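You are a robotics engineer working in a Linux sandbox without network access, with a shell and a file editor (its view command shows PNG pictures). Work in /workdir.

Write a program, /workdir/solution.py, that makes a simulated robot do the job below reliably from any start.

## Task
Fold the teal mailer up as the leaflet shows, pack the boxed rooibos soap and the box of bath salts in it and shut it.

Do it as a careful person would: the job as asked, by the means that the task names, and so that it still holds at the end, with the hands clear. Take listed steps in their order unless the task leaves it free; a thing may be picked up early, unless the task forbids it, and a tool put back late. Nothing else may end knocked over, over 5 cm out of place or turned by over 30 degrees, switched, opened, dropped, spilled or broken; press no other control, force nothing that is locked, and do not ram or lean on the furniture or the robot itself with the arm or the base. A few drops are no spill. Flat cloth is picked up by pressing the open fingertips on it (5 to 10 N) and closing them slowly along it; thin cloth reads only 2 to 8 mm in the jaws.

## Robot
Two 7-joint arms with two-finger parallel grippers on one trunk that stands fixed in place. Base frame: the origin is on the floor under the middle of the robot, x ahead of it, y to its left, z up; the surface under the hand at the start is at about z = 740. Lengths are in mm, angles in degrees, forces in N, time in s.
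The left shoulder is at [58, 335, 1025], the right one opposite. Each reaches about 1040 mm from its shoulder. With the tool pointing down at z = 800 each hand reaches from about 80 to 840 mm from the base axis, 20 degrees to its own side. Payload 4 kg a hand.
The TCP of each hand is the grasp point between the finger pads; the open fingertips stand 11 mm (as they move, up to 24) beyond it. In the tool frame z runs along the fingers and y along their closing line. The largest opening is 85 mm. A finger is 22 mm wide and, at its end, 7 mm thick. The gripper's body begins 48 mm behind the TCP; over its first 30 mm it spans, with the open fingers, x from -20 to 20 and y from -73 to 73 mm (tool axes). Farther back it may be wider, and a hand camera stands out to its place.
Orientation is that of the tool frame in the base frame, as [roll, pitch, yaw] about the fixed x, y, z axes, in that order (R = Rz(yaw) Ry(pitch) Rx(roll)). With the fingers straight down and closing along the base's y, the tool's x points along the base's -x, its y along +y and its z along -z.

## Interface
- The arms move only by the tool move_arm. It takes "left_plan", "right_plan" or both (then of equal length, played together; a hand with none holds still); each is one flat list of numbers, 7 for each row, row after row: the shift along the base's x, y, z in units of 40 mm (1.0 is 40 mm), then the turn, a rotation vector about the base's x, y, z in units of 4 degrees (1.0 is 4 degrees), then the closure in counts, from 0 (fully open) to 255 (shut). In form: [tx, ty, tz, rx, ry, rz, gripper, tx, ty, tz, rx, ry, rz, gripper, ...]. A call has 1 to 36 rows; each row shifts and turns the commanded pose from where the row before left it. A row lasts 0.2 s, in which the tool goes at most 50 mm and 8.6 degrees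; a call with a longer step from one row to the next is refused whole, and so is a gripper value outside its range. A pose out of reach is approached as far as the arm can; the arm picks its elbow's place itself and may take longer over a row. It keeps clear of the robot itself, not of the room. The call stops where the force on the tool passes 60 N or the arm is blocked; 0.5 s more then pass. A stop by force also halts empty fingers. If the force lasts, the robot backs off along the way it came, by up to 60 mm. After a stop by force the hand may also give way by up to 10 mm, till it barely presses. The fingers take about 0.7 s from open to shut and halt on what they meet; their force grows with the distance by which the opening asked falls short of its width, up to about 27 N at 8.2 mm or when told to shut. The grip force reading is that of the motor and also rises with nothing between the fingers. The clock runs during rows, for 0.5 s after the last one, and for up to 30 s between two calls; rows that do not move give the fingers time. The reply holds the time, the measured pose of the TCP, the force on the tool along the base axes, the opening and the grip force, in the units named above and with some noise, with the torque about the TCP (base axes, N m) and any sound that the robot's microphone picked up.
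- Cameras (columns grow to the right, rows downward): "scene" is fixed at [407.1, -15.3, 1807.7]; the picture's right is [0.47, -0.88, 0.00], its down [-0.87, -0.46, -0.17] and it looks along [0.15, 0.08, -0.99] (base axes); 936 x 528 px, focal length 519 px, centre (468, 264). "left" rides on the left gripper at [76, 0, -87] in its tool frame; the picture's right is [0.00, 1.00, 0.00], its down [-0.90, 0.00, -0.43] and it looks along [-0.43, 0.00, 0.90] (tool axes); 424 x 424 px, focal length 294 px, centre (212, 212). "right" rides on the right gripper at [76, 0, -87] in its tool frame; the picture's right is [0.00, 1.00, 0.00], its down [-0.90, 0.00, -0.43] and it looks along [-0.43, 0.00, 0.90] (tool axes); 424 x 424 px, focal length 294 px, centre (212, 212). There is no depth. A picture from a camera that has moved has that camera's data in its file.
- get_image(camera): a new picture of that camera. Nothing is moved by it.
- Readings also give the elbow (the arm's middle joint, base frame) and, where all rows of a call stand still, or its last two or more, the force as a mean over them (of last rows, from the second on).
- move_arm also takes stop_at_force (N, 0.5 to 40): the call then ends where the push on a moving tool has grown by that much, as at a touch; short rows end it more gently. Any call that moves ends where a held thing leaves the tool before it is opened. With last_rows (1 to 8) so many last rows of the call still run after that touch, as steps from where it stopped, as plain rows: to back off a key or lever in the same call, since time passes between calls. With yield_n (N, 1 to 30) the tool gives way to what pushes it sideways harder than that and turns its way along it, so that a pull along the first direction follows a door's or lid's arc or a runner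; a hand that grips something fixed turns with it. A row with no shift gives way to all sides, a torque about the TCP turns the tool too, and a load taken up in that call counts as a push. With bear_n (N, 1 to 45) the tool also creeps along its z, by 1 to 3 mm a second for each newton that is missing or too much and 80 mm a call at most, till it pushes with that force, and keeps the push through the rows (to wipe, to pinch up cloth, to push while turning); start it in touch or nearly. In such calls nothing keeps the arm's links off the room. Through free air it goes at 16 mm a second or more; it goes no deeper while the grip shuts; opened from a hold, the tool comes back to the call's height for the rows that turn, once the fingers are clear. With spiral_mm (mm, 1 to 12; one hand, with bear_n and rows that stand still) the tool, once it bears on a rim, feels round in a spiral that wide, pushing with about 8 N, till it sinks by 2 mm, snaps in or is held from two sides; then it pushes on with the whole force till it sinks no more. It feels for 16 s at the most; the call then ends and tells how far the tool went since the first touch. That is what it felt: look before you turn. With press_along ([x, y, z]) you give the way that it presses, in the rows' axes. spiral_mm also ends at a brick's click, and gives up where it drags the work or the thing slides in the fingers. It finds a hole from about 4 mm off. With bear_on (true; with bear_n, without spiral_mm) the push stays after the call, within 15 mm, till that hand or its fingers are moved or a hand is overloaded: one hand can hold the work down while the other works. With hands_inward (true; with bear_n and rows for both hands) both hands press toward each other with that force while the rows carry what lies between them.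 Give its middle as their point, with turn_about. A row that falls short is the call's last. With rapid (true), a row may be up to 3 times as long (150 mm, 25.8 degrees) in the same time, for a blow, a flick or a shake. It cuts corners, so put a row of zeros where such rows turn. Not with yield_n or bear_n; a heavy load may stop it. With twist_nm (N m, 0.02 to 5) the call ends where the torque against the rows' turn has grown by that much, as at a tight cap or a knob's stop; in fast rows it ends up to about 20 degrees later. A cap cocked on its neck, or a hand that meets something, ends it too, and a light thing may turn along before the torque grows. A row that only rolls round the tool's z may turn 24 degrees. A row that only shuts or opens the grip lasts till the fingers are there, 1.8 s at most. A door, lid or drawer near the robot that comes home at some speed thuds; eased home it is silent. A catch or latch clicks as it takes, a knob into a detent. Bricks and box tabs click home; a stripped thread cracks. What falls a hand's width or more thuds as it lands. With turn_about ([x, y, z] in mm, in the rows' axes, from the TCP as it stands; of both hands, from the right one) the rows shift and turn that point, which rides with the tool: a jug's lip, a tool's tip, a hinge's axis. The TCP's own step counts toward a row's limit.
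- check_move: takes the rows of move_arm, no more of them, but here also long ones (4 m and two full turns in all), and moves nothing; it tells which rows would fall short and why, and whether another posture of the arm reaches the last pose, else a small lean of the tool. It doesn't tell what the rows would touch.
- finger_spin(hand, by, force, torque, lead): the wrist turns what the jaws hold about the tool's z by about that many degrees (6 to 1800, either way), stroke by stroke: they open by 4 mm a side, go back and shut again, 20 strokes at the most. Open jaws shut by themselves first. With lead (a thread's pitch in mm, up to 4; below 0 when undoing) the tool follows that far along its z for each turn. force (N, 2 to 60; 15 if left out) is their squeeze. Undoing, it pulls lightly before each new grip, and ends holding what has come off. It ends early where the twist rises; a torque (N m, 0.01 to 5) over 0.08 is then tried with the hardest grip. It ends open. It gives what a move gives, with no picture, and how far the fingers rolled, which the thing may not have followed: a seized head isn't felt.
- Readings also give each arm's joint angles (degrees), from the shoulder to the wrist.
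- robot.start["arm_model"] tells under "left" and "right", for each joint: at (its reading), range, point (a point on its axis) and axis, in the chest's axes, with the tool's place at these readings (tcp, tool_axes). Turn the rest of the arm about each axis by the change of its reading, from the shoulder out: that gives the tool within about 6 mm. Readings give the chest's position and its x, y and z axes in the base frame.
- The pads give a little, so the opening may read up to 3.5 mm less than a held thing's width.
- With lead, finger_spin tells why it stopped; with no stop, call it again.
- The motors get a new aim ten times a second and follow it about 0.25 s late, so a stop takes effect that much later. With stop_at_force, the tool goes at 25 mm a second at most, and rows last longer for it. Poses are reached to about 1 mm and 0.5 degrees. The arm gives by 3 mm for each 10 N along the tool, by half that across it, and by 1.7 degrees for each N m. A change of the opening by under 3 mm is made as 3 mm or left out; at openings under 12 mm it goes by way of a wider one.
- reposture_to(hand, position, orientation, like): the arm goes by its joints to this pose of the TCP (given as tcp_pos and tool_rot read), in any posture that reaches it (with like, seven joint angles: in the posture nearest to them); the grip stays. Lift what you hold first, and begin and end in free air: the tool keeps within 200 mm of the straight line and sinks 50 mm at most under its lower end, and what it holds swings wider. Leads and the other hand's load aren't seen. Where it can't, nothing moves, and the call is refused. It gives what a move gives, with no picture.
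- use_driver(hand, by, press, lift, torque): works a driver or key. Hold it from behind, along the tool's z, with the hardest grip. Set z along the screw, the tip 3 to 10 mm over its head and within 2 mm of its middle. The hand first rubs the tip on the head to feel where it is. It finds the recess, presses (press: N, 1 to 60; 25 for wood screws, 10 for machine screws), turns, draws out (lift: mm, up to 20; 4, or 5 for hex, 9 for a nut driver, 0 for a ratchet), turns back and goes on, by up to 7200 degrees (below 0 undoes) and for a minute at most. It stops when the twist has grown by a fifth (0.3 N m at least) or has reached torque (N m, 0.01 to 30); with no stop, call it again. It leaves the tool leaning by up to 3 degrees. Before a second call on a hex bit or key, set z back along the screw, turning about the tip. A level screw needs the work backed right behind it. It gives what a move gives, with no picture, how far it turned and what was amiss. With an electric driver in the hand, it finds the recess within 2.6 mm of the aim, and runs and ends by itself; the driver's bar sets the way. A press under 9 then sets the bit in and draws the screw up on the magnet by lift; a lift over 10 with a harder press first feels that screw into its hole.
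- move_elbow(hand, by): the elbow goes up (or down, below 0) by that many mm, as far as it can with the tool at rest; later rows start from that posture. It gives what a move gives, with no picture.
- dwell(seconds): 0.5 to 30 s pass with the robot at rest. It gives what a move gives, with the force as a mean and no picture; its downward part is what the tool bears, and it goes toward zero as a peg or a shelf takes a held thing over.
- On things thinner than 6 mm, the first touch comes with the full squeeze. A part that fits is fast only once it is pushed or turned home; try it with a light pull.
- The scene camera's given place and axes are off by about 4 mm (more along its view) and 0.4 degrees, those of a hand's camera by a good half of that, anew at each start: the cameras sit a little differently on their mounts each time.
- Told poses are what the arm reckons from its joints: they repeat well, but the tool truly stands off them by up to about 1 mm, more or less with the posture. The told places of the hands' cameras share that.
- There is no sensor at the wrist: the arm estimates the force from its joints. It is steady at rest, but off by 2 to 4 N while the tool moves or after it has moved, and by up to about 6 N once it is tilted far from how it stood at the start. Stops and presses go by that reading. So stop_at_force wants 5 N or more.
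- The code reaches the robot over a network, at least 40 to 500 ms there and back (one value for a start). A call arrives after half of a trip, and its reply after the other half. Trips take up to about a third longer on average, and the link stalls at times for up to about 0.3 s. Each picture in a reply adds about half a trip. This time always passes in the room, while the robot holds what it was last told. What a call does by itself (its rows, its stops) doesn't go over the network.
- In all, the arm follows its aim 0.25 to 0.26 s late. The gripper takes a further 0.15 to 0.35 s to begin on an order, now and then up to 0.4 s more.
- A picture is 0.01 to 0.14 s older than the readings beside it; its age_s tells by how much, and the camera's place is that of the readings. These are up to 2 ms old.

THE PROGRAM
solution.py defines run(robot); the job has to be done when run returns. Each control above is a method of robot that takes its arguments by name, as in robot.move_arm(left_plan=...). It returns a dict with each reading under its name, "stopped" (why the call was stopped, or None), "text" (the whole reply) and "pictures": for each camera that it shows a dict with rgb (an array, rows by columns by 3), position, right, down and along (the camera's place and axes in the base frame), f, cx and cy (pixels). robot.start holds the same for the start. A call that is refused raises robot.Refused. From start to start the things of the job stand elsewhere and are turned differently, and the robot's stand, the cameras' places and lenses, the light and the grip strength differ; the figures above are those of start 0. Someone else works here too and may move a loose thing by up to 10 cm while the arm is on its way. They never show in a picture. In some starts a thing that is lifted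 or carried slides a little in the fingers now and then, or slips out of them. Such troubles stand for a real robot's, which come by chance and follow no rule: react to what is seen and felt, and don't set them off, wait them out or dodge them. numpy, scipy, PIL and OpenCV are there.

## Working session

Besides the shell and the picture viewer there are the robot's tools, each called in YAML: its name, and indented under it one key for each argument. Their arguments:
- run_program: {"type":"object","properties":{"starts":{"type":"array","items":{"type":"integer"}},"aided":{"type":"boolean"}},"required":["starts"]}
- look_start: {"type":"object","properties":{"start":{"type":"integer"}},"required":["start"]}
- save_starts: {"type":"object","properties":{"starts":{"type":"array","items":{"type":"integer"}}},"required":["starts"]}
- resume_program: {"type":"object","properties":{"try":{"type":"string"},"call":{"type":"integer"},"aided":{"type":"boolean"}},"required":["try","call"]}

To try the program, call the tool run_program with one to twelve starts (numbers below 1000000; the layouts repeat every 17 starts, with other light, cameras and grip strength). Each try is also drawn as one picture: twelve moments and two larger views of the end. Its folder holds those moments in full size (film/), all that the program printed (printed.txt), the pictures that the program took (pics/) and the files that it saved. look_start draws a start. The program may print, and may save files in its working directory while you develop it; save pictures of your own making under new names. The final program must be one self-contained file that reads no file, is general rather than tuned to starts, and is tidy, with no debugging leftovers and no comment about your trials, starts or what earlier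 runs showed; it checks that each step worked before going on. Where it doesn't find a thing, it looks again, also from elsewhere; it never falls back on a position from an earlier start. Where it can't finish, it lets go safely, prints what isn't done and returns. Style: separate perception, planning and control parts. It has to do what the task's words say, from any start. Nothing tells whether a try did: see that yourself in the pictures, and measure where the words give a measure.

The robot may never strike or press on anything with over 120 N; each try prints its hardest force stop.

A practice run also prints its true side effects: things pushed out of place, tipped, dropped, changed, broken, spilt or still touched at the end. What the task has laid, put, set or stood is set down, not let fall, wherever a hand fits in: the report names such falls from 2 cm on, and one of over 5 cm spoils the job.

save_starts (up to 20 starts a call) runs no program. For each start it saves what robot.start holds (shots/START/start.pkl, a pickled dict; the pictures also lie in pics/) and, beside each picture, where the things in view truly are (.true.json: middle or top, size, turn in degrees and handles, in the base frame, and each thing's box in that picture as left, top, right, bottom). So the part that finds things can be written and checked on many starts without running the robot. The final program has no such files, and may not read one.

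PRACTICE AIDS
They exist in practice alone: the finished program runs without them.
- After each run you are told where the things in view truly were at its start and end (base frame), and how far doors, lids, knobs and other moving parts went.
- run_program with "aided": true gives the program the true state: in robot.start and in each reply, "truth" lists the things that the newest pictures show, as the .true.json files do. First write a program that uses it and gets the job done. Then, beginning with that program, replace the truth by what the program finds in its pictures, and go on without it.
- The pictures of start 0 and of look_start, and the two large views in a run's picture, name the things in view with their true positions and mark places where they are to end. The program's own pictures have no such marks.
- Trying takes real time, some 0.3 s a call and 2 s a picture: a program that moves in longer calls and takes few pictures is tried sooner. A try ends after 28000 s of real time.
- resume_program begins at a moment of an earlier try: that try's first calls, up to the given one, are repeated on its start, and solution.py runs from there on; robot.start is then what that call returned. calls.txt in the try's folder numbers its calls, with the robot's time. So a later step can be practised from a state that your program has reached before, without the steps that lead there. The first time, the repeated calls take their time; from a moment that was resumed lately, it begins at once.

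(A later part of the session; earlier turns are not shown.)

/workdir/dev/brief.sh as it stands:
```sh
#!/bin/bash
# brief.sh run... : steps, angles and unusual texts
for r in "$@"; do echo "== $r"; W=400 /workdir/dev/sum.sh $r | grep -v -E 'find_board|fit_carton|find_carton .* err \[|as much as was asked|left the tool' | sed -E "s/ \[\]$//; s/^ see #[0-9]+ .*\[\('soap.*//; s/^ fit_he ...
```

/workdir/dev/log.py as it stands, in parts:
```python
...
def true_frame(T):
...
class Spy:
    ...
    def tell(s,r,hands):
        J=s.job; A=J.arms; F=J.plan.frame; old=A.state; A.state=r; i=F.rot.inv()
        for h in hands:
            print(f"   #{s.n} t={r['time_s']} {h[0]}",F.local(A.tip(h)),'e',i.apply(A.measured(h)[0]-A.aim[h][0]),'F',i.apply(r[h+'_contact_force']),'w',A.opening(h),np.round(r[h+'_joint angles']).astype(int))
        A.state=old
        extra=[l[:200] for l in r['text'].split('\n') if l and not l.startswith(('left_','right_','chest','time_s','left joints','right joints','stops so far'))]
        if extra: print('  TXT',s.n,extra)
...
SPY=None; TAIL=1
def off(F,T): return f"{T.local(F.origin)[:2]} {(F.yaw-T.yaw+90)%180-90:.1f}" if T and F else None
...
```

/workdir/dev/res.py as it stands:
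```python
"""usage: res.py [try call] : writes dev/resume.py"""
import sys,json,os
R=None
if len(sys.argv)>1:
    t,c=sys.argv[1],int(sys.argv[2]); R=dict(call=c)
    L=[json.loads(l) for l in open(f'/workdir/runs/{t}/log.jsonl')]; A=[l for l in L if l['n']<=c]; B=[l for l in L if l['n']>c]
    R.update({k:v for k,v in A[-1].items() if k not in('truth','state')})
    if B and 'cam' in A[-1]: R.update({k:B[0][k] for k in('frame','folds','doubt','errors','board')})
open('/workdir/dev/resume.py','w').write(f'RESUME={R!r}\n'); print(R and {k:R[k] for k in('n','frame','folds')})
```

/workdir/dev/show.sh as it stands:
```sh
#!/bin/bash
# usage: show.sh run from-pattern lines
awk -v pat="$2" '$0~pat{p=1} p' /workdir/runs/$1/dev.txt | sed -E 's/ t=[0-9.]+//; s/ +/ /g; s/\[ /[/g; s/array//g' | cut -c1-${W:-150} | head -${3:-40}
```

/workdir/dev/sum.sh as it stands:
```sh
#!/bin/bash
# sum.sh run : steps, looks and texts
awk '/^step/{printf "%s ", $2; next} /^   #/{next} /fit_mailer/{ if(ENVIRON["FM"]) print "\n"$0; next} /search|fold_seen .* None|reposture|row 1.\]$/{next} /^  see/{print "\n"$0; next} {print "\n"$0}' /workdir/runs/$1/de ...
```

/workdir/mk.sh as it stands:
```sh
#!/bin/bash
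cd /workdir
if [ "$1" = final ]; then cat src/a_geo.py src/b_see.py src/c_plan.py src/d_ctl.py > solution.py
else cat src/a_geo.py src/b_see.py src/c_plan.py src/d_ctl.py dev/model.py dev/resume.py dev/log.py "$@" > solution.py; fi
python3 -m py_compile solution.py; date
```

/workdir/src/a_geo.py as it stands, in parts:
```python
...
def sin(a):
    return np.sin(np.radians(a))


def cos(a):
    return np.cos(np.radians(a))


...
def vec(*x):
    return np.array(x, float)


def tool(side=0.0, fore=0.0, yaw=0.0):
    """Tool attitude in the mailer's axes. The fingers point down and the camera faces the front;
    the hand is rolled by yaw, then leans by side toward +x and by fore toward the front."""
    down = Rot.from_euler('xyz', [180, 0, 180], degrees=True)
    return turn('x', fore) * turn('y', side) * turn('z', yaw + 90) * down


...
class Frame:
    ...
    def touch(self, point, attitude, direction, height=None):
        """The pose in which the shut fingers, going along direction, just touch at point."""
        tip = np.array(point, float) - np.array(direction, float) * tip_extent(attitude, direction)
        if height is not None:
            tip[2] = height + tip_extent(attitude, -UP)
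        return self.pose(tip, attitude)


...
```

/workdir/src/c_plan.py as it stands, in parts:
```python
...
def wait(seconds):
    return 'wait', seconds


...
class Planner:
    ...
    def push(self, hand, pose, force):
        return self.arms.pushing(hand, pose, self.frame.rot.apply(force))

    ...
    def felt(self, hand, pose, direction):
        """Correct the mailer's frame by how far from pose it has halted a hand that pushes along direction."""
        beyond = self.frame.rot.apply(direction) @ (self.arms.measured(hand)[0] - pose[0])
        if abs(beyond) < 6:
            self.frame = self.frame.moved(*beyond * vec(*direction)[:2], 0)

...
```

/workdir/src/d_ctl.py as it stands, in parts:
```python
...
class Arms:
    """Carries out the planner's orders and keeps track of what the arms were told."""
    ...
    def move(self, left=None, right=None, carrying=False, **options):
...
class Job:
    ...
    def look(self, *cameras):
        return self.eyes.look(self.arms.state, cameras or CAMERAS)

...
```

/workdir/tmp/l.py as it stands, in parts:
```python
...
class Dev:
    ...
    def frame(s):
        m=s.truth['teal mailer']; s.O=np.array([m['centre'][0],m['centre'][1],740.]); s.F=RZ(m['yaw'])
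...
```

run_program:
  starts: [180,181,182,183]
  aided: true

```text
start 180: the program ran to its end; ended at 440 s after 172 calls; force stops 0; side effects: none; picture: runs/075_start180/film.png
truly, at the start (base frame, mm): teal mailer middle [509.0, 133.0, 741.0], turned -64.0 degrees; boxed rooibos soap middle [574.0, -300.0, 757.0], turned 93.0 degrees; teal mailer inside top [513.0, 135.0, 743.0], turned -64.0 degrees; box of bath salts middle [482.0, -305.0, 757.0], turned 93.0 degrees; toiletries board middle [528.0, -303.0, 744.0], turned 93.0 degrees; teal mailer back wall middle [591.0, 173.0, 741.0], turned to -0.0 degrees (shut 90.0, open 0.0); teal mailer front wall middle [428.0, 94.0, 741.0], turned to 0.0 degrees (shut 90.0, open 0.0); teal mailer right outer wall middle [566.0, 16.0, 741.0], turned to -0.0 degrees (shut 90.0, open 0.0); teal mailer right back ear middle [642.0, 63.0, 741.0], turned to 0.0 degrees (shut 90.0, open 0.0); teal mailer right front ear middle [482.0, -15.0, 741.0], turned to -0.0 degrees (shut 90.0, open 0.0); teal mailer right wall top middle [581.0, -15.0, 741.0], turned to 0.0 degrees (shut 90.0, open 0.0); teal mailer left outer wall middle [453.0, 250.0, 741.0], turned to -0.0 degrees (shut 90.0, open 0.0); teal mailer left back ear middle [537.0, 281.0, 741.0], turned to 0.0 degrees (shut 90.0, open 0.0); teal mailer lid middle [671.0, 211.0, 741.0], turned to -0.0 degrees (shut 90.0, open 0.0); teal mailer left front ear middle [376.0, 204.0, 741.0], turned to -0.0 degrees (shut 90.0, open 0.0); teal mailer right inner wall middle [596.0, -46.0, 741.0], turned to 0.0 degrees (shut 90.0, open 0.0)
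truly, at the end (base frame, mm): teal mailer middle [552.0, 128.0, 741.0], turned -90.0 degrees; teal mailer right wall top middle [553.0, 33.0, 805.0], turned to 89.4 degrees (shut 90.0, open 0.0); teal mailer right outer wall middle [553.0, 30.0, 773.0], turned to 89.6 degrees (shut 90.0, open 0.0); teal mailer right lid wing middle [552.0, 42.0, 781.0], turned to 92.4 degrees (shut 90.0, open 0.0); teal mailer left wall top middle [552.0, 223.0, 804.0], turned to 90.6 degrees (shut 90.0, open 0.0); teal mailer left outer wall middle [551.0, 227.0, 773.0], turned to 89.6 degrees (shut 90.0, open 0.0); teal mailer left inner wall middle [552.0, 220.0, 773.0], turned to 88.8 degrees (shut 90.0, open 0.0); teal mailer back wall middle [610.0, 128.0, 773.0], turned to 91.1 degrees (shut 90.0, open 0.0); teal mailer lid middle [552.0, 128.0, 804.0], turned to 89.2 degrees (shut 90.0, open 0.0); teal mailer tuck flap middle [496.0, 128.0, 776.0], turned to 90.5 degrees (shut 90.0, open 0.0); teal mailer front wall middle [493.0, 128.0, 773.0], turned to 89.2 degrees (shut 90.0, open 0.0); mailer leaflet middle [911.0, 51.0, 873.0], turned -94.0 degrees; toiletries board middle [527.0, -303.0, 744.0], turned 93.0 degrees; small orange t-shirt middle [862.0, 496.0, 773.0], its own corners (two of the hem, then the upper outer ends) [[797.0, 490.0, 741.0], [845.0, 494.0, 741.0], [895.0, 396.0, 741.0], [808.0, 569.0, 741.0]], the middle of its top edge [942.0, 483.0, 742.0], 19% lying open
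truly, parts that move: teal mailer back wall turns from 90 (shut) to 0 (open) degrees: -0 at the start, -0 to 135.4 on the way, 91.1 at the end; teal mailer front wall turns from 90 (shut) to 0 (open) degrees: 0 at the start, 0 to 137.1 on the way, 89.2 at the end; teal mailer right outer wall turns from 90 (shut) to 0 (open) degrees: -0 at the start, -0.1 to 90.5 on the way, 89.6 at the end; teal mailer right back ear turns from 90 (shut) to 0 (open) degrees: 0 at the start, -1.5 to 147.3 on the way, 89.5 at the end; teal mailer right front ear turns from 90 (shut) to 0 (open) degrees: -0 at the start, -3.7 to 147.6 on the way, 89.5 at the end; teal mailer right wall top turns from 90 (shut) to 0 (open) degrees: 0 at the start, -1.6 to 91.8 on the way, 89.4 at the end; teal mailer left outer wall turns from 90 (shut) to 0 (open) degrees: -0 at the start, -0.1 to 90.5 on the way, 89.6 at the end; teal mailer left back ear turns from 90 (shut) to 0 (open) degrees: 0 at the start, -1.5 to 148.9 on the way, 89.5 at the end
The mailer is folded, packed and shut.

start 181: the program ran to its end; ended at 505 s after 208 calls; force stops 2, the hardest at 60 N; side effects: none; picture: runs/075_start181/film.png
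truly, at the start (base frame, mm): teal mailer middle [554.0, 217.0, 741.0], turned -129.0 degrees; boxed rooibos soap middle [490.0, -116.0, 757.0], turned -168.0 degrees; teal mailer inside top [557.0, 214.0, 743.0], turned -129.0 degrees; box of bath salts middle [508.0, -206.0, 757.0], turned -168.0 degrees; teal mailer front wall middle [483.0, 273.0, 741.0], turned to 0.0 degrees (shut 90.0, open 0.0); toiletries board middle [499.0, -161.0, 744.0], turned -168.0 degrees; teal mailer right front ear middle [408.0, 178.0, 741.0], turned to -0.0 degrees (shut 90.0, open 0.0); teal mailer right outer wall middle [473.0, 115.0, 741.0], turned to -0.0 degrees (shut 90.0, open 0.0); teal mailer right wall top middle [451.0, 88.0, 741.0], turned to 0.0 degrees (shut 90.0, open 0.0); teal mailer back wall middle [625.0, 160.0, 741.0], turned to -0.0 degrees (shut 90.0, open 0.0); teal mailer left front ear middle [560.0, 367.0, 741.0], turned to -0.0 degrees (shut 90.0, open 0.0); teal mailer left outer wall middle [635.0, 318.0, 741.0], turned to -0.0 degrees (shut 90.0, open 0.0); teal mailer right back ear middle [548.0, 66.0, 741.0], turned to 0.0 degrees (shut 90.0, open 0.0); teal mailer right inner wall middle [429.0, 61.0, 741.0], turned to 0.0 degrees (shut 90.0, open 0.0); teal mailer left wall top middle [657.0, 345.0, 741.0], turned to 0.0 degrees (shut 90.0, open 0.0); teal mailer left back ear middle [699.0, 256.0, 741.0], turned to 0.0 degrees (shut 90.0, open 0.0)
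truly, at the end (base frame, mm): teal mailer middle [548.0, 130.0, 741.0], turned -90.0 degrees; teal mailer right wall top middle [549.0, 35.0, 805.0], turned to 86.9 degrees (shut 90.0, open 0.0); teal mailer left wall top middle [548.0, 225.0, 805.0], turned to 90.4 degrees (shut 90.0, open 0.0); teal mailer right outer wall middle [549.0, 32.0, 773.0], turned to 89.6 degrees (shut 90.0, open 0.0); teal mailer right lid wing middle [549.0, 43.0, 781.0], turned to 90.5 degrees (shut 90.0, open 0.0); teal mailer right inner wall middle [549.0, 39.0, 774.0], turned to 92.4 degrees (shut 90.0, open 0.0); teal mailer left outer wall middle [548.0, 229.0, 773.0], turned to 89.6 degrees (shut 90.0, open 0.0); teal mailer left inner wall middle [548.0, 221.0, 773.0], turned to 89.0 degrees (shut 90.0, open 0.0); toiletries board middle [499.0, -161.0, 744.0], turned -168.0 degrees; teal mailer back wall middle [607.0, 130.0, 773.0], turned to 90.9 degrees (shut 90.0, open 0.0); teal mailer lid middle [549.0, 130.0, 805.0], turned to 88.9 degrees (shut 90.0, open 0.0); teal mailer tuck flap middle [492.0, 130.0, 777.0], turned to 90.7 degrees (shut 90.0, open 0.0); teal mailer front wall middle [489.0, 130.0, 773.0], turned to 89.4 degrees (shut 90.0, open 0.0); mailer leaflet middle [972.0, 121.0, 873.0], turned -102.0 degrees
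truly, parts that move: teal mailer front wall turns from 90 (shut) to 0 (open) degrees: 0 at the start, -0.2 to 135.1 on the way, 89.4 at the end; teal mailer right front ear turns from 90 (shut) to 0 (open) degrees: -0 at the start, -1.2 to 154.2 on the way, 89.5 at the end; teal mailer right outer wall turns from 90 (shut) to 0 (open) degrees: -0 at the start, -0.1 to 90.5 on the way, 89.6 at the end; teal mailer right wall top turns from 90 (shut) to 0 (open) degrees: 0 at the start, -1.6 to 89.3 on the way, 86.9 at the end; teal mailer back wall turns from 90 (shut) to 0 (open) degrees: -0 at the start, -0 to 136.3 on the way, 90.9 at the end; teal mailer left front ear turns from 90 (shut) to 0 (open) degrees: -0 at the start, -1.2 to 145.9 on the way, 89.5 at the end; teal mailer left outer wall turns from 90 (shut) to 0 (open) degrees: -0 at the start, -0.1 to 90.5 on the way, 89.6 at the end; teal mailer right back ear turns from 90 (shut) to 0 (open) degrees: 0 at the start, -2.6 to 143.1 on the way, 89.5 at the end
The mailer is folded, packed and shut.

start 182: the program ran to its end; ended at 494 s after 172 calls; force stops 0; side effects: none; picture: runs/075_start182/film.png
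truly, at the start (base frame, mm): teal mailer middle [477.0, 66.0, 741.0], turned -59.0 degrees; boxed rooibos soap middle [552.0, -328.0, 757.0], turned -45.0 degrees; teal mailer inside top [481.0, 68.0, 743.0], turned -59.0 degrees; box of bath salts middle [617.0, -263.0, 757.0], turned -45.0 degrees; toiletries board middle [585.0, -296.0, 744.0], turned -45.0 degrees; teal mailer left outer wall middle [411.0, 178.0, 741.0], turned to -0.0 degrees (shut 90.0, open 0.0); teal mailer left wall top middle [393.0, 208.0, 741.0], turned to 0.0 degrees (shut 90.0, open 0.0); teal mailer left back ear middle [492.0, 215.0, 741.0], turned to 0.0 degrees (shut 90.0, open 0.0); teal mailer left front ear middle [339.0, 125.0, 741.0], turned to -0.0 degrees (shut 90.0, open 0.0); teal mailer left inner wall middle [376.0, 237.0, 741.0], turned to 0.0 degrees (shut 90.0, open 0.0); teal mailer back wall middle [555.0, 112.0, 741.0], turned to -0.0 degrees (shut 90.0, open 0.0); teal mailer front wall middle [399.0, 20.0, 741.0], turned to 0.0 degrees (shut 90.0, open 0.0); teal mailer left lid wing middle [576.0, 252.0, 741.0], turned to 0.0 degrees (shut 90.0, open 0.0); teal mailer right inner wall middle [579.0, -106.0, 741.0], turned to 0.0 degrees (shut 90.0, open 0.0); teal mailer lid middle [632.0, 157.0, 741.0], turned to -0.0 degrees (shut 90.0, open 0.0); teal mailer right front ear middle [462.0, -84.0, 741.0], turned to -0.0 degrees (shut 90.0, open 0.0)
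truly, at the end (base frame, mm): teal mailer middle [555.0, 131.0, 741.0], turned -89.0 degrees; teal mailer right wall top middle [556.0, 35.0, 805.0], turned to 89.5 degrees (shut 90.0, open 0.0); teal mailer left wall top middle [554.0, 226.0, 804.0], turned to 90.6 degrees (shut 90.0, open 0.0); teal mailer right outer wall middle [556.0, 32.0, 773.0], turned to 89.6 degrees (shut 90.0, open 0.0); teal mailer right lid wing middle [556.0, 44.0, 781.0], turned to 90.0 degrees (shut 90.0, open 0.0); teal mailer left outer wall middle [554.0, 229.0, 773.0], turned to 89.6 degrees (shut 90.0, open 0.0); teal mailer left inner wall middle [555.0, 222.0, 773.0], turned to 88.8 degrees (shut 90.0, open 0.0); teal mailer back wall middle [614.0, 131.0, 773.0], turned to 91.2 degrees (shut 90.0, open 0.0); teal mailer lid middle [556.0, 131.0, 805.0], turned to 88.7 degrees (shut 90.0, open 0.0); teal mailer tuck flap middle [499.0, 130.0, 777.0], turned to 90.9 degrees (shut 90.0, open 0.0); toiletries board middle [585.0, -296.0, 744.0], turned -45.0 degrees; teal mailer front wall middle [496.0, 130.0, 773.0], turned to 89.2 degrees (shut 90.0, open 0.0); mailer leaflet middle [982.0, 102.0, 873.0], turned -80.0 degrees; small orange t-shirt middle [912.0, 496.0, 773.0], its own corners (two of the hem, then the upper outer ends) [[847.0, 490.0, 741.0], [895.0, 493.0, 741.0], [945.0, 396.0, 741.0], [858.0, 569.0, 741.0]], the middle of its top edge [992.0, 483.0, 742.0], 19% lying open
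truly, parts that move: teal mailer left outer wall turns from 90 (shut) to 0 (open) degrees: -0 at the start, -0.1 to 90.5 on the way, 89.6 at the end; teal mailer left wall top turns from 90 (shut) to 0 (open) degrees: 0 at the start, -1.7 to 91.8 on the way, 90.6 at the end; teal mailer left back ear turns from 90 (shut) to 0 (open) degrees: 0 at the start, -1.4 to 150.5 on the way, 89.5 at the end; teal mailer left front ear turns from 90 (shut) to 0 (open) degrees: -0 at the start, -4.1 to 145.6 on the way, 89.5 at the end; teal mailer left inner wall turns from 90 (shut) to 0 (open) degrees: 0 at the start, 0 to 129.7 on the way, 88.8 at the end; teal mailer back wall turns from 90 (shut) to 0 (open) degrees: -0 at the start, -0 to 134.8 on the way, 91.2 at the end; teal mailer front wall turns from 90 (shut) to 0 (open) degrees: 0 at the start, 0 to 137.2 on the way, 89.2 at the end; teal mailer left lid wing turns from 90 (shut) to 0 (open) degrees: 0 at the start, -0.6 to 158 on the way, 90.7 at the end
The mailer is folded, packed and shut.

start 183: the program ran to its end; ended at 533 s after 222 calls; force stops 2, the hardest at 60 N; side effects: none; picture: runs/075_start183/film.png
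truly, at the start (base frame, mm): teal mailer middle [504.0, 238.0, 741.0], turned -123.0 degrees; boxed rooibos soap middle [488.0, -211.0, 757.0], turned 2.0 degrees; teal mailer inside top [508.0, 236.0, 743.0], turned -123.0 degrees; box of bath salts middle [484.0, -119.0, 757.0], turned 2.0 degrees; teal mailer front wall middle [429.0, 287.0, 741.0], turned to 0.0 degrees (shut 90.0, open 0.0); teal mailer back wall middle [580.0, 189.0, 741.0], turned to -0.0 degrees (shut 90.0, open 0.0); teal mailer right outer wall middle [433.0, 129.0, 741.0], turned to -0.0 degrees (shut 90.0, open 0.0); teal mailer right front ear middle [363.0, 185.0, 741.0], turned to -0.0 degrees (shut 90.0, open 0.0); teal mailer left outer wall middle [575.0, 347.0, 741.0], turned to -0.0 degrees (shut 90.0, open 0.0); teal mailer left front ear middle [496.0, 388.0, 741.0], turned to -0.0 degrees (shut 90.0, open 0.0); teal mailer right back ear middle [513.0, 88.0, 741.0], turned to 0.0 degrees (shut 90.0, open 0.0); teal mailer right wall top middle [414.0, 100.0, 741.0], turned to 0.0 degrees (shut 90.0, open 0.0); teal mailer left back ear middle [645.0, 291.0, 741.0], turned to 0.0 degrees (shut 90.0, open 0.0); teal mailer left wall top middle [594.0, 376.0, 741.0], turned to 0.0 degrees (shut 90.0, open 0.0); teal mailer right inner wall middle [396.0, 71.0, 741.0], turned to 0.0 degrees (shut 90.0, open 0.0); teal mailer lid middle [655.0, 140.0, 741.0], turned to -0.0 degrees (shut 90.0, open 0.0)
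truly, at the end (base frame, mm): teal mailer right wall top middle [554.0, 40.0, 805.0], turned to 84.8 degrees (shut 90.0, open 0.0); teal mailer right outer wall middle [554.0, 36.0, 773.0], turned to 89.6 degrees (shut 90.0, open 0.0); teal mailer left wall top middle [554.0, 230.0, 805.0], turned to 88.5 degrees (shut 90.0, open 0.0); teal mailer right lid wing middle [554.0, 48.0, 781.0], turned to 90.3 degrees (shut 90.0, open 0.0); teal mailer left outer wall middle [554.0, 233.0, 773.0], turned to 89.6 degrees (shut 90.0, open 0.0); teal mailer left inner wall middle [554.0, 226.0, 774.0], turned to 90.8 degrees (shut 90.0, open 0.0); toiletries board middle [486.0, -165.0, 744.0], turned 2.0 degrees; teal mailer back wall middle [612.0, 135.0, 773.0], turned to 91.1 degrees (shut 90.0, open 0.0); teal mailer lid middle [554.0, 135.0, 804.0], turned to 89.2 degrees (shut 90.0, open 0.0); teal mailer tuck flap middle [498.0, 135.0, 776.0], turned to 90.4 degrees (shut 90.0, open 0.0); teal mailer front wall middle [495.0, 135.0, 773.0], turned to 89.2 degrees (shut 90.0, open 0.0); mailer leaflet middle [977.0, 202.0, 873.0], turned -74.0 degrees
truly, parts that move: teal mailer front wall turns from 90 (shut) to 0 (open) degrees: 0 at the start, 0 to 137 on the way, 89.2 at the end; teal mailer back wall turns from 90 (shut) to 0 (open) degrees: -0 at the start, -0 to 135.3 on the way, 91.1 at the end; teal mailer right outer wall turns from 90 (shut) to 0 (open) degrees: -0 at the start, -0.1 to 90.5 on the way, 89.6 at the end; teal mailer right front ear turns from 90 (shut) to 0 (open) degrees: -0 at the start, -3.7 to 149.9 on the way, 89.5 at the end; teal mailer left outer wall turns from 90 (shut) to 0 (open) degrees: -0 at the start, -0.3 to 90.5 on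 the way, 89.6 at the end; teal mailer left front ear turns from 90 (shut) to 0 (open) degrees: -0 at the start, -3.7 to 147.8 on the way, 89.5 at the end; teal mailer right back ear turns from 90 (shut) to 0 (open) degrees: 0 at the start, -1.5 to 145.3 on the way, 89.5 at the end; teal mailer right wall top turns from 90 (shut) to 0 (open) degrees: 0 at the start, -1.6 to 87 on the way, 84.8 at the end
The mailer is folded, packed and shut.
```

```bash
cd /workdir; dev/brief.sh $(ls runs | grep ^075)
```

```text
== 075_start180
unwind unwind hover #4 drag #10 front_wall #19 fw=78 #22 fw=78 raise_lid back_wall #35 bw=74 fw=78 ear ear #41 bw=66 fw=73 lbe=85 lfe=83 swap ear ear #51 bw=67 fw=72 lbe=85 lfe=83 rbe=84 rfe=83 crease_side pinch_side raise_side #61 bw=67 fw=72 lbe=85 lfe=83 rbe=84 rfe=83 riw=40 row=43 clamp_ears roll_side squeeze_side press_side CLICK leave_side slide #76 bw=91 fw=90 lbe=82 lfe=80 lid=-6 pinch_front leave_front hold crease_side pinch_side raise_side #93 bw=89 fw=88 lbe=85 lfe=83 liw=42 low=42 lid=-6 row=90 roll_side squeeze_side press_side CLICK leave_side clear_hands look_down over_carton feel_down grasp held [-0.8 -1. 0.4] 1.00 [-1.8, -0.4, -1.1] bring over_mailer held [-1.2 -0.6 -0.4] 1.00 [-1.9, -0.1, -0.7] lower back_out leave_mailer look_down over_carton feel_down grasp held [0.8 -2.2 0.4] 1.00 [-1. , 0.2, 0.2] bring over_mailer held [-1.2 -0.7 -1.3] 1.00 [-1.7, 0.1, 0.3] lower back_out leave_mailer pinch_front leave_front turn_to_tuck pinch_tuck bend_tuck wing pinch_tuck pass_tuck wing shut_lid #172 bw=91 fw=89 liw=89 low=90 lwt=91 lid=89 rlw=92 row=90 rwt=89 tf=90 The mailer is folded, packed and shut. 
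== 075_start181
unwind unwind hover #4 drag #10 front_wall TXT 15 ['stopped in row 6 (left hand): the force on the tool passed its limit at 60 N (the readings are from after the stop); the commanded pose is now the measured one'] #24 front_wall TXT 29 ['stopped in row 7 (left hand): the force on the tool passed its limit at 60 N (the readings are from after the stop); the commanded pose is now the measured one'] #38 front_wall #47 fold_seen front -0.6000000000000014 0.0s front_wall #56 fw=77 #59 fw=77 raise_lid back_wall #72 bw=74 fw=76 lid=-2 ear ear #78 bw=67 fw=71 lbe=84 lfe=83 lid=-2 swap ear ear #88 bw=69 fw=70 lbe=84 lfe=83 lid=-2 rbe=82 rfe=88 crease_side pinch_side raise_side #98 bw=69 fw=70 lbe=84 lfe=83 lid=-2 rbe=82 rfe=88 riw=39 row=43 clamp_ears roll_side squeeze_side press_side CLICK leave_side slide #113 bw=91 fw=91 lbe=82 lfe=82 lid=-6 pinch_front leave_front hold crease_side pinch_side raise_side #130 bw=89 fw=88 lfe=84 liw=41 low=42 lid=-6 riw=92 row=90 rwt=87 roll_side squeeze_side press_side CLICK leave_side clear_hands look_down over_carton feel_down grasp held [-0.9 -2.1 0.7] 1.00 [3.7, 0. , -1.4] bring over_mailer held [-0. -2.1 0.8] 1.00 [3.6, -0.2, -0.9] lower back_out leave_mailer look_down over_carton feel_down grasp held [-0.8 -3.5 0.1] 1.00 [2. , -0. , -0.4] bring over_mailer held [-1.5 -2.7 -0.7] 1.00 [2.4, 0.2, -0.4] lower back_out leave_mailer pinch_front leave_front turn_to_tuck pinch_tuck bend_tuck wing pinch_tuck pass_tuck wing shut_lid #208 bw=91 fw=89 liw=89 low=90 lwt=90 lid=89 riw=92 rlw=90 row=90 rwt=87 tf=91 The mailer is folded, packed and shut. 
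== 075_start182
unwind unwind hover #5 drag #11 front_wall #20 fw=78 #23 fw=78 raise_lid back_wall #36 bw=73 fw=78 ear ear #42 bw=67 fw=73 lbe=86 lfe=83 swap ear ear #52 bw=65 fw=73 lbe=86 lfe=83 rbe=84 rfe=84 crease_side pinch_side raise_side #62 bw=65 fw=73 lbe=86 lfe=83 rbe=84 rfe=84 riw=39 row=43 clamp_ears roll_side squeeze_side press_side CLICK leave_side slide #77 bw=88 fw=91 lbe=86 lfe=82 pinch_front leave_front hold crease_side pinch_side raise_side #94 bw=88 fw=89 lbe=86 lfe=85 liw=40 low=43 lid=-3 row=90 rwt=90 roll_side squeeze_side press_side CLICK leave_side clear_hands look_down over_carton feel_down grasp held [0.1 -1.3 -1.1] 1.00 [0., -0., -1.] bring over_mailer held [0.5 -0.3 0.5] 1.00 [0.2, -1.1, -0. ] lower back_out leave_mailer look_down over_carton feel_down grasp held [0. -2.1 0.3] 1.00 [-1.1, -0.1, -0.5] bring over_mailer held [0.1 -1. -1.2] 0.64 [-1.3, 0.1, -0.3] lower back_out leave_mailer pinch_front leave_front turn_to_tuck pinch_tuck bend_tuck wing pinch_tuck pass_tuck wing shut_lid #172 bw=91 fw=89 liw=89 low=90 lwt=91 lid=89 rlw=90 row=90 rwt=90 tf=91 The mailer is folded, packed and shut. 
== 075_start183
unwind unwind hover #4 drag #10 front_wall #19 fold_seen front 9.399999999999999 0.0s front_wall TXT 24 ['stopped in row 7 (left hand): the force on the tool passed its limit at 60 N (the readings are from after the stop); the commanded pose is now the measured one'] #33 front_wall TXT 38 ['stopped in row 8 (left hand): the force on the tool passed its limit at 60 N (the readings are from after the stop); the commanded pose is now the measured one'] #47 front_wall #56 fold_seen front 19.4 0.0s front_wall #65 fw=78 #68 fw=78 raise_lid back_wall #81 bw=74 fw=78 ear ear #87 bw=66 fw=73 lbe=84 lfe=84 swap ear ear #97 bw=68 fw=72 lbe=84 lfe=84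 rbe=82 rfe=84 crease_side pinch_side raise_side #107 bw=68 fw=72 lbe=84 lfe=84 rbe=82 rfe=84 riw=40 row=43 clamp_ears roll_side squeeze_side press_side CLICK leave_side slide #122 bw=89 fw=88 lbe=84 lfe=84 lid=-6 pinch_front leave_front hold crease_side pinch_side raise_side #139 bw=89 fw=89 lbe=85 lfe=85 liw=41 low=42 lid=-5 row=90 roll_side squeeze_side press_side CLICK leave_side clear_hands look_down over_carton feel_down grasp held [0.8 -2. 0.6] 1.00 [2.2, -0.8, -1.6] bring over_mailer held [0. -2.6 2.3] 1.00 [1.9, -0.1, -2.5] lower back_out leave_mailer look_down find_carton salts None err None 0.1s look_down over_carton feel_down grasp held [-2.5 -3. 1.2] 1.00 [-2.7, -0.2, -0.9] bring over_mailer held [-4.4 -0.4 -0.8] 1.00 [-1.6, -0.3, -0.8] lower back_out leave_mailer pinch_front leave_front turn_to_tuck pinch_tuck bend_tuck wing pinch_tuck pass_tuck wing shut_lid #222 bw=91 fw=89 liw=91 low=90 lwt=88 lid=89 rlw=90 row=90 rwt=85 tf=90 The mailer is folded, packed and shut. 
```

```bash
cd /workdir && for s in 181 183; do W=125 dev/show.sh 075_start$s 'step front_wall' 200 | awk '/step raise_lid/{exit} {print}' | grep -v -E 'out of reach|reposture|see #' | grep -E 'step|fit_m|TXT|fold_s|F \[[^]]*[1-9][0-9]\.' | sed -E 's/ w [0-9.]+ / /; s/the force on.*//'; echo; done
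```

```text
step front_wall #10
 #13 l [13.8 23.9 6.8] e [0.1 2.9 17.2] F [-3.3 -2.5 34.5] [11 44 17 110 -59 45 -39]
 #14 l [13.9 23.8 6.6] e [-1. 13.3 21. ] F [-1. 11.4 38.4] [10 44 16 112 -62 42 -36]
 #14 r [29.8 -133.5 -1.1] e [-1.6 -17.8 -0.1] F [0.6 -22.3 0.1] [48 57 -24 75 23 54 105]
 TXT 15 ['stopped in row 6 (left hand): 
 fit_mailer ['s', 'l', 'r'] was [-1.3 -3. ] -0.7 now [-0.3 -1.4] 0.0 share 1.00 moved [1. 1.6] 0.7 0.3s
step front_wall #24
 #27 l [14.5 24.9 6.7] e [0.6 3.8 17.1] F [-1.1 -1.8 32.8] [3 44 6 110 -52 38 -44]
 #28 l [14.6 24.5 6.5] e [-1. 15. 20.7] F [-2. 12.3 32.8] [2 43 4 112 -54 35 -42]
 #28 r [30.6 -135.3 -2.6] e [-1. -21.1 -1.9] F [1.1 -26.7 1.7] [47 57 -25 75 24 54 105]
 TXT 29 ['stopped in row 7 (left hand): 
 fit_mailer ['s', 'l', 'r'] was [-0.6 -3. ] -0.8 now [-0.4 -1.3] -0.0 share 1.00 moved [0.1 1.7] 0.7 0.2s
step front_wall #38
 #41 l [14.6 24.3 6.7] e [0.9 3.3 17.1] F [-2.2 -2.8 32. ] [3 44 5 110 -52 38 -46]
 #42 l [14.8 24. 6.5] e [-0.9 15.6 20.9] F [-1. 13.2 33.7] [2 43 4 112 -55 34 -42]
 #42 r [29.7 -135.4 -2. ] e [-2.1 -22.7 -1.5] F [1.2 -29.6 3.6] [46 57 -27 75 26 55 105]
 #44 l [14.5 23.6 6.5] e [1.5 1.1 16.7] F [-1.7 -5.2 34.3] [3 44 5 110 -52 38 -46]
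 fold_seen front -0.6000000000000014 0.0s
 fit_mailer ['s', 'r'] was [-0.7 -2.5] -0.3 now [-0.9 -1.5] -0.1 share 1.00 moved [-0.2 1. ] 0.3 0.2s
step front_wall #47
 #50 l [14.5 25.2 6.7] e [0.6 4.1 17. ] F [-1.2 -2.5 34. ] [3 44 5 110 -53 37 -45]
 #51 l [14.4 23.2 6.4] e [-1.7 15.6 20.8] F [-1. 14.1 35.3] [2 43 3 113 -55 34 -42]
 #51 r [29.5 -133.3 -2.9] e [-2.4 -22.2 -2.5] F [-0.4 -26.7 2. ] [46 58 -28 75 27 55 104]
 #52 r [31.9 -116.5 36.7] e [-1.7 -12.7 0.9] F [1.8 -18.6 6.8] [44 55 -29 73 26 60 106]
 #53 l [14.4 22.9 6.7] e [1.3 2.4 16.8] F [-0.4 -4.8 34.7] [3 44 5 111 -53 38 -45]
 fold_seen front None 0.0s
 fit_mailer ['s', 'r'] was [-0.8 -4.5] -1.3 now [-0.8 -1.6] -0.2 share 1.00 moved [-0.1 3. ] 1.1 0.2s
 fit_mailer ['s', 'l', 'r'] was [-0.8 -4.5] -1.3 now [-1.2 -4.1] -0.7 share 0.99 moved [-0.4 0.4] 0.6 0.3s

step front_wall #10
 #13 l [13.6 25. 6.9] e [-0.1 4. 17.4] F [-2.9 -4.4 36.5] [9 44 13 110 -56 42 -41]
 #14 l [13.6 24.8 6.9] e [-1.4 14.3 21.2] F [0.2 9.2 39.8] [8 44 11 111 -58 40 -38]
 #14 r [30.8 -134.1 -1.1] e [-0.9 -18.3 0.2] F [4.3 -23.1 3.8] [42 59 -35 76 34 57 97]
 #16 l [13.1 25.8 7.1] e [0.2 4.6 17.5] F [0.6 -2.8 36.1] [8 44 12 110 -56 42 -41]
 fold_seen front 9.399999999999999 0.0s
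 fit_mailer ['s', 'r'] was [0.6 -3.7] -0.6 now [0.5 -1. ] -0.0 share 1.00 moved [-0.2 2.7] 0.6 0.2s
step front_wall #19
 #22 l [13.3 25.9 6.9] e [-0.5 4.7 17.3] F [-1.8 -1.5 36.7] [9 44 13 110 -57 42 -40]
 #23 l [13.3 25.5 6.8] e [-2. 15.8 21.3] F [-0.6 14.1 39.6] [8 43 12 112 -60 39 -37]
 #23 r [30.1 -133.2 -1.3] e [-1.7 -19. -0.2] F [2.2 -22.5 4.9] [42 60 -37 76 36 57 96]
 TXT 24 ['stopped in row 7 (left hand): 
 fit_mailer ['s', 'l', 'r'] was [0.4 -3.7] -1.3 now [0.4 -0.3] -0.0 share 1.00 moved [-0.1 3.4] 1.3 0.3s
step front_wall #33
 #36 l [13.7 25.6 6.9] e [-0. 4.6 17.4] F [-1.2 -1.3 34.6] [8 44 12 110 -57 41 -42]
 #37 l [13.5 22.8 7. ] e [-2. 14.4 21.7] F [-2.6 10.9 37.8] [7 43 10 112 -59 39 -39]
 #37 r [29.7 -137.2 -1.5] e [-2.3 -24.3 -0.6] F [3.3 -29.2 4.5] [41 60 -37 75 36 58 98]
 TXT 38 ['stopped in row 8 (left hand): 
 fit_mailer ['s', 'l', 'r'] was [-0.5 -3.4] -1.4 now [-0.1 -0.2] -0.1 share 1.00 moved [0.3 3.2] 1.4 0.3s
step front_wall #47
 #50 l [14. 25.2 6.9] e [0.3 4.1 17.4] F [-2. -1.6 34.6] [7 44 10 110 -57 40 -42]
 #51 l [14. 22.8 6.8] e [-1.7 15.4 21.6] F [-1.5 12.8 38.1] [6 43 9 113 -60 37 -39]
 #51 r [30.5 -138.2 -2.9] e [-1.9 -26.6 -2.3] F [4.8 -33. 5.1] [41 60 -37 76 36 58 100]
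 #53 l [14. 27.3 6.9] e [1.2 2.3 17.3] F [-1.4 -5. 36.1] [7 44 10 110 -57 40 -42]
 fold_seen front 19.4 0.0s
 fit_mailer ['s', 'r'] was [-0.3 -7.4] -1.0 now [0.3 -1.7] -0.1 share 0.93 moved [0.5 5.8] 0.9 0.2s
step front_wall #56
 #59 l [13.9 25.1 6.9] e [0.2 4.1 17.4] F [-2.5 -2.2 35.3] [8 44 11 110 -58 40 -42]
 #60 l [14. 23.5 6.9] e [-1.9 17. 22. ] F [-0. 15. 37.8] [7 43 10 113 -61 37 -39]
 #60 r [29.1 -131.4 -0. ] e [-3.3 -21.6 0.3] F [1.6 -26. 7.6] [40 60 -38 76 37 58 100]
 #61 r [29.8 -118.5 38.8] e [-4.1 -15.7 3.7] F [1.3 -18.7 11.8] [39 57 -40 74 36 62 102]
 #62 l [14.1 21.5 6.8] e [1.3 3. 17.3] F [0.1 -2.9 37.3] [8 44 11 111 -58 40 -42]
 fold_seen front None 0.0s
 fit_mailer ['s', 'r'] was [0.2 -0.7] -0.5 now [-0.2 -0.9] -0.2 share 0.99 moved [-0.3 -0.2] 0.3 0.2s
 fit_mailer ['s', 'l', 'r'] was [0.2 -0.7] -0.5 now [-0.2 -0.6] -0.4 share 0.99 moved [-0.4 0.1] 0.1 0.3s
```

```bash
cd /workdir && for s in 073_start170 073_start171 073_start173 073_start175 075_start180 075_start182 071_start176 071_start177; do echo $s; W=125 dev/show.sh $s 'step front_wall' 200 | awk '/step raise_lid/{exit} {print}' | grep -v -E 'out of reach|reposture|see #|fit_m|step' | sed -n 4,8p | sed -E 's/ w [0-9.]+ / /; s/the force on.*//'; done
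```

```text
073_start170
 #13 l [13.9 25. 6.9] e [0.2 4.3 18.1] F [-2.1 -1.7 36.1] [6 46 8 104 -51 42 -47]
 #13 r [29.7 -134.5 -3.1] e [-0.3 -1. -0.1] F [0.5 -2. -1.6] [45 58 -27 74 28 55 103]
 #14 l [13.8 25.1 6.9] e [-1.3 15.2 22.1] F [0.1 14. 37.9] [5 45 7 106 -53 39 -45]
 #14 r [29.6 -132.6 -2. ] e [-2. -17.1 -1.2] F [3.4 -21.2 0.7] [44 59 -28 72 27 57 105]
 #15 r [29.5 -116.8 40.9] e [-3. -10.1 2.9] F [1.9 -12.7 4.2] [43 56 -29 69 26 62 107]
073_start171
 #13 l [13.4 25.3 7.1] e [-0.4 4.3 17.5] F [-5.4 -1.1 35.1] [2 44 1 109 -49 36 -49]
 #13 r [30.7 -136. -1.3] e [0.7 -2.5 1.7] F [-0.5 -5.5 1.9] [40 59 -39 80 40 56 92]
 #14 l [13.3 25. 6.6] e [-2.1 14.8 20.7] F [-4.5 11.7 38.9] [1 43 0 111 -50 33 -47]
 #14 r [30.7 -136. -1. ] e [-1. -19.9 0.4] F [0.9 -25. 3.8] [39 60 -40 78 39 57 94]
 #15 r [31.9 -116.7 39.6] e [-0.5 -9.8 1.8] F [0.5 -14.8 1.6] [38 57 -41 76 38 62 96]
073_start173
 #13 l [13.9 23.6 7.2] e [0.1 2.5 17.5] F [-1.7 -1.5 33.6] [13 44 16 112 -61 43 -39]
 #13 r [29.5 -135.1 -0.1] e [-0.5 -1.6 2.9] F [-1.2 -1. 6. ] [42 58 -38 80 39 55 92]
 #14 l [14.1 23.4 7.3] e [-0.8 12.8 21.5] F [-1.9 13.1 37.8] [12 43 15 113 -63 41 -36]
 #14 r [29.4 -133.5 0.1] e [-2.2 -17.3 1.5] F [0.7 -19.5 8.6] [40 59 -39 79 38 57 95]
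 #15 r [29.5 -118.8 40.4] e [-2.9 -11.7 2.6] F [0.5 -14.4 7. ] [39 56 -40 76 36 61 97]
073_start175
 #14 l [14. 25.3 6.8] e [0. 4.5 17.9] F [-0.6 -2.8 35.9] [3 46 15 104 -52 48 -40]
 #14 r [29.3 -133.6 -2. ] e [-0.8 0. 1. ] F [1.9 -2. -1.1] [48 65 -32 60 32 64 102]
 #15 l [14. 25.2 6.8] e [-1.2 14.9 21.8] F [0.1 11. 38.7] [3 46 14 105 -54 45 -38]
 #15 r [29.5 -133.8 -1.9] e [-2.8 -19.4 -1. ] F [2.6 -24.3 0.6] [47 65 -33 58 31 65 104]
 #16 r [29.7 -115. 43.1] e [-3.1 -9. 5.5] F [1.2 -14.1 7.9] [46 62 -33 56 31 70 106]
075_start180
 #13 l [15.1 25.5 6.9] e [1.1 4.3 16.9] F [-2.6 -0.9 35.3] [-1 43 -3 111 -47 32 -51]
 #13 r [29.8 -135.2 -0.6] e [-0.2 -1.7 2.4] F [0.6 -2.7 4.9] [41 58 -38 81 39 55 93]
 #14 l [15.1 25.4 6.7] e [-0.6 15. 20.2] F [-2.6 13.3 37.7] [-2 43 -5 113 -49 29 -48]
 #14 r [29.8 -131.5 -0.3] e [-1.9 -15.4 1. ] F [3. -20.7 7.6] [40 59 -38 79 38 56 95]
 #15 r [30.1 -119. 39.7] e [-2.3 -11.9 1.8] F [0.4 -16.2 6.8] [39 56 -40 76 36 61 98]
075_start182
 #14 l [14.3 25.7 6.6] e [0.5 4.5 17. ] F [0.1 0.4 34.3] [10 44 14 111 -59 42 -40]
 #14 r [29.4 -133.7 -2.9] e [-0.6 -0.2 0.1] F [1.6 -0.4 -0.4] [42 58 -36 80 38 54 93]
 #15 l [14.4 25.7 6.6] e [-0.5 15.1 20.9] F [1.8 14.6 36.3] [10 43 12 113 -62 39 -37]
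 #15 r [29.9 -133.7 -2.9] e [-1.8 -17.6 -1.6] F [4.7 -22.4 2.7] [41 59 -37 78 36 56 95]
 #16 r [30.2 -111.9 39.1] e [-2.2 -5.2 1.3] F [2.3 -6.8 5.2] [40 56 -38 76 35 60 98]
071_start176
 #13 l [14.2 24.5 6.3] e [0.4 3.5 16.6] F [-2.7 -0.8 33.1] [10 44 13 111 -59 41 -40]
 #13 r [28.4 -134.1 -0.4] e [-1.6 -0.5 2.6] F [3. -2.2 3.8] [39 60 -43 80 44 58 88]
 #14 l [14.3 24.4 6.8] e [-0.7 13.7 20.8] F [-2.4 13. 35.9] [10 43 12 113 -61 39 -37]
 #14 r [28.9 -132.9 -0. ] e [-2.8 -16.8 1.5] F [4.9 -22. 7.4] [38 61 -44 78 43 59 91]
 #15 r [28.9 -118.4 41.1] e [-3.4 -11.3 3.4] F [1.2 -17.3 7.3] [37 58 -45 76 41 63 94]
071_start177
 #13 l [14.3 25.6 7.3] e [0.5 4.5 17.5] F [-2. -0.3 35.2] [2 43 1 111 -49 35 -48]
 #13 r [28.4 -136.8 -0.2] e [-1.6 -3.2 2.8] F [-0.7 -4.6 4.8] [36 63 -51 80 52 62 84]
 #14 l [14.4 25.4 7.2] e [-1.1 14.9 20.9] F [0.7 13.9 35.4] [1 43 -1 113 -51 32 -45]
 #14 r [28.9 -132.9 0.1] e [-2.8 -17.1 1.9] F [0.6 -20.6 5.1] [36 64 -51 78 51 62 86]
 #15 r [29.3 -119.4 39.5] e [-3.1 -12.5 1.9] F [-2.3 -14.1 3. ] [34 61 -53 76 48 66 89]
```

```bash
cd /workdir && cat > dev/x7.py <<'EOF'
def custom(job, stages):
    def t():
        A=job.arms; P=job.plan; x=30; push=23
        def see():
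            v=job.look('scene'); T=SPY.truth
            print('      true',off(true_frame(T),P.frame), [(n[12:],t['centre'],t.get('now'),t.get('tilt')) for n,t in T.items() if n in('teal mailer','teal mailer front wall')])
        def on_wall(a, force=0, lap=12, back=0):
            attitude = tool(side=20 * np.clip((a - 30) / 60, 0, 1) * (lap > 5))
            out, normal = vec(0, -cos(a), sin(a)), vec(0, sin(a), cos(a))
            point = vec(x, -59 - back, 1.5) + (62.5 if a < 90 else 48) * out - 1.5 * normal
            height = min(46, point[2] - lap) if a < 90 else point[2]
            return P.push('right', P.frame.touch(point, attitude, (0, 1, 0), height), -force * out + min(4, a / 3) * normal)
        see()
        P.felt('right', on_wall(0), (0, 1, 0))
        for a,lap in ((0,3),(1.5,2.5),(3,2),(4.5,1.5),(6,1),(7.5,1),(9,1),(10.5,1),(12,1),(15,1),(18,1),(24,1)):
            A.move(right=[15,on_wall(a,push,lap),wait(0.4)]); SPY.tell(A.state,['left']); see()
    return [('t',t)]
Arms.let_go=lambda s:None
EOF
python3 dev/res.py 075_start183 23; ./mk.sh dev/x7.py
```

```text
{'n': 23, 'frame': [472.0236010841954, 199.33968298868893, -90.23288467206478], 'folds': {'front': 9.399999999999999}}
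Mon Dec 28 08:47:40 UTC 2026
```

resume_program:
  try: "075_start183"
  call: 23
  aided: true

```text
start 183: the program ran to its end; ended at 54 s after 12 calls; force stops 1, the hardest at 60 N; side effects: gift mailer is still touched; picture: runs/076_start183/film.png
truly, at the start (base frame, mm): teal mailer middle [504.0, 238.0, 741.0], turned -123.0 degrees; boxed rooibos soap middle [488.0, -211.0, 757.0], turned 2.0 degrees; teal mailer inside top [508.0, 236.0, 743.0], turned -123.0 degrees; box of bath salts middle [484.0, -119.0, 757.0], turned 2.0 degrees; teal mailer front wall middle [429.0, 287.0, 741.0], turned to 0.0 degrees (shut 90.0, open 0.0); teal mailer back wall middle [580.0, 189.0, 741.0], turned to -0.0 degrees (shut 90.0, open 0.0); teal mailer right outer wall middle [433.0, 129.0, 741.0], turned to -0.0 degrees (shut 90.0, open 0.0); teal mailer right front ear middle [363.0, 185.0, 741.0], turned to -0.0 degrees (shut 90.0, open 0.0); teal mailer left outer wall middle [575.0, 347.0, 741.0], turned to -0.0 degrees (shut 90.0, open 0.0); teal mailer left front ear middle [496.0, 388.0, 741.0], turned to -0.0 degrees (shut 90.0, open 0.0); teal mailer right back ear middle [513.0, 88.0, 741.0], turned to 0.0 degrees (shut 90.0, open 0.0); teal mailer right wall top middle [414.0, 100.0, 741.0], turned to 0.0 degrees (shut 90.0, open 0.0); teal mailer left back ear middle [645.0, 291.0, 741.0], turned to 0.0 degrees (shut 90.0, open 0.0); teal mailer left wall top middle [594.0, 376.0, 741.0], turned to 0.0 degrees (shut 90.0, open 0.0); teal mailer right inner wall middle [396.0, 71.0, 741.0], turned to 0.0 degrees (shut 90.0, open 0.0); teal mailer lid middle [655.0, 140.0, 741.0], turned to -0.0 degrees (shut 90.0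, open 0.0)
truly, at the end (base frame, mm): teal mailer middle [479.0, 200.0, 741.0], turned -89.0 degrees; boxed rooibos soap middle [488.0, -211.0, 757.0], turned 2.0 degrees; teal mailer inside top [483.0, 200.0, 743.0], turned -89.0 degrees; box of bath salts middle [484.0, -119.0, 757.0], turned 2.0 degrees; teal mailer front wall middle [389.0, 198.0, 742.0], turned to 0.6 degrees (shut 90.0, open 0.0); teal mailer back wall middle [570.0, 202.0, 742.0], turned to 0.2 degrees (shut 90.0, open 0.0); teal mailer right front ear middle [393.0, 77.0, 742.0], turned to 0.0 degrees (shut 90.0, open 0.0); teal mailer right outer wall middle [482.0, 70.0, 742.0], turned to 0.2 degrees (shut 90.0, open 0.0); teal mailer left outer wall middle [476.0, 330.0, 742.0], turned to 0.6 degrees (shut 90.0, open 0.0); teal mailer right back ear middle [571.0, 81.0, 742.0], turned to 0.6 degrees (shut 90.0, open 0.0); teal mailer left back ear middle [566.0, 323.0, 742.0], turned to 0.3 degrees (shut 90.0, open 0.0); teal mailer left front ear middle [387.0, 319.0, 742.0], turned to 0.4 degrees (shut 90.0, open 0.0); teal mailer right wall top middle [483.0, 35.0, 742.0], turned to -0.0 degrees (shut 90.0, open 0.0); teal mailer lid middle [659.0, 204.0, 742.0], turned to -0.2 degrees (shut 90.0, open 0.0); teal mailer left wall top middle [475.0, 365.0, 742.0], turned to -0.0 degrees (shut 90.0, open 0.0); teal mailer right lid wing middle [662.0, 93.0, 742.0], turned to 0.0 degrees (shut 90.0, open 0.0)
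truly, parts that move: teal mailer front wall turns from 90 (shut) to 0 (open) degrees: 0 at the start, 0 to 0.6 on the way, 0.6 at the end; teal mailer back wall turns from 90 (shut) to 0 (open) degrees: -0 at the start, -0 to 0.2 on the way, 0.2 at the end; teal mailer right outer wall turns from 90 (shut) to 0 (open) degrees: -0 at the start, -0 to 0.5 on the way, 0.2 at the end; teal mailer right front ear turns from 90 (shut) to 0 (open) degrees: -0 at the start, -0 to -0 on the way, 0 at the end; teal mailer left outer wall turns from 90 (shut) to 0 (open) degrees: -0 at the start, -0 to 0.6 on the way, 0.6 at the end; teal mailer left front ear turns from 90 (shut) to 0 (open) degrees: -0 at the start, -0 to 0.4 on the way, 0.4 at the end; teal mailer right back ear turns from 90 (shut) to 0 (open) degrees: 0 at the start, 0 to 0.6 on the way, 0.6 at the end; teal mailer right wall top turns from 90 (shut) to 0 (open) degrees: 0 at the start, 0 to 0 on the way, -0 at the end
Stopped: stopped in row 3 (left hand): the force on the tool passed its limit at 60 N (the readings are from after the stop); the commanded pose is now the meas
```

```bash
cd /workdir && grep -v '  see' runs/076_start183/dev.txt | sed -E 's/ t=[0-9.]+//; s/ +/ /g; s/\[ /[/g; s/ w [0-9.]+ .*//' | cut -c1-200
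```

```text
 true [-0.7 3.2] 0.6 [('', [475.0, 200.0, 741.0], None, 0), ('front wall', [385.0, 199.0, 742.0], 0.3, None)]
 #25 r [30.3 -133.3 -1.2] e [-1.4 -19.3 -0. ] F [2. -22.4 5. ]
 #25 l [13.3 25.2 7. ] e [-2. 15.5 21.5] F [-0.7 13.9 39.7]
 true [-0.7 3.1] 0.6 [('', [475.0, 200.0, 741.0], None, 0), ('front wall', [385.0, 199.0, 742.0], 0.3, None)]
 #27 r [30.3 -133.2 -1.2] e [-1.5 -19.1 -2.1] F [0.8 -21.8 1.5]
 #27 l [13.3 25.1 7. ] e [-2. 15.4 21.5] F [-0.7 13.7 39.9]
 true [-0.7 3.1] 0.6 [('', [475.0, 200.0, 741.0], None, 0), ('front wall', [385.0, 199.0, 742.0], 0.3, None)]
 #29 r [30.3 -133.2 -1.2] e [-1.5 -19.2 -4.2] F [-0.6 -21.2 -1.8]
 #29 l [13.3 25. 7. ] e [-2. 15.3 21.5] F [-0.6 13.5 40. ]
 true [-0.6 3. ] 0.6 [('', [475.0, 200.0, 741.0], None, 0), ('front wall', [385.0, 199.0, 742.0], 0.3, None)]
 #31 r [30.3 -133.3 -1.2] e [-1.5 -19.2 -6.2] F [-1.9 -20.5 -5.4]
 #31 l [13.3 24.9 7. ] e [-2. 15.2 21.5] F [-0.7 13.2 40.2]
 true [-0.6 2.9] 0.6 [('', [475.0, 200.0, 741.0], None, 0), ('front wall', [385.0, 199.0, 742.0], 0.3, None)]
 #33 r [30.4 -133.4 -0.7] e [-1.4 -19.5 -7.8] F [-2. -20.3 -1.8]
 #33 l [13.3 24.8 7. ] e [-2. 15.2 21.5] F [-0.7 13.1 40.3]
 true [-0.6 2.9] 0.6 [('', [475.0, 200.0, 741.0], None, 0), ('front wall', [385.0, 199.0, 742.0], 0.3, None)]
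 #35 r [31.6 -126.8 4.2] e [-0.3 -13.2 -4.5] F [0.3 2.1 2.4]
 TXT 35 ['stopped in row 3 (left hand): the force on the tool passed its limit at 60 N (the readings are from after the stop); the commanded pose is now the measured one']
Stopped: stopped in row 3 (left hand): the force on the tool passed its limit at 60 N (the readings are from after the stop); the commanded pose is now the measured one. Not done: t.
```

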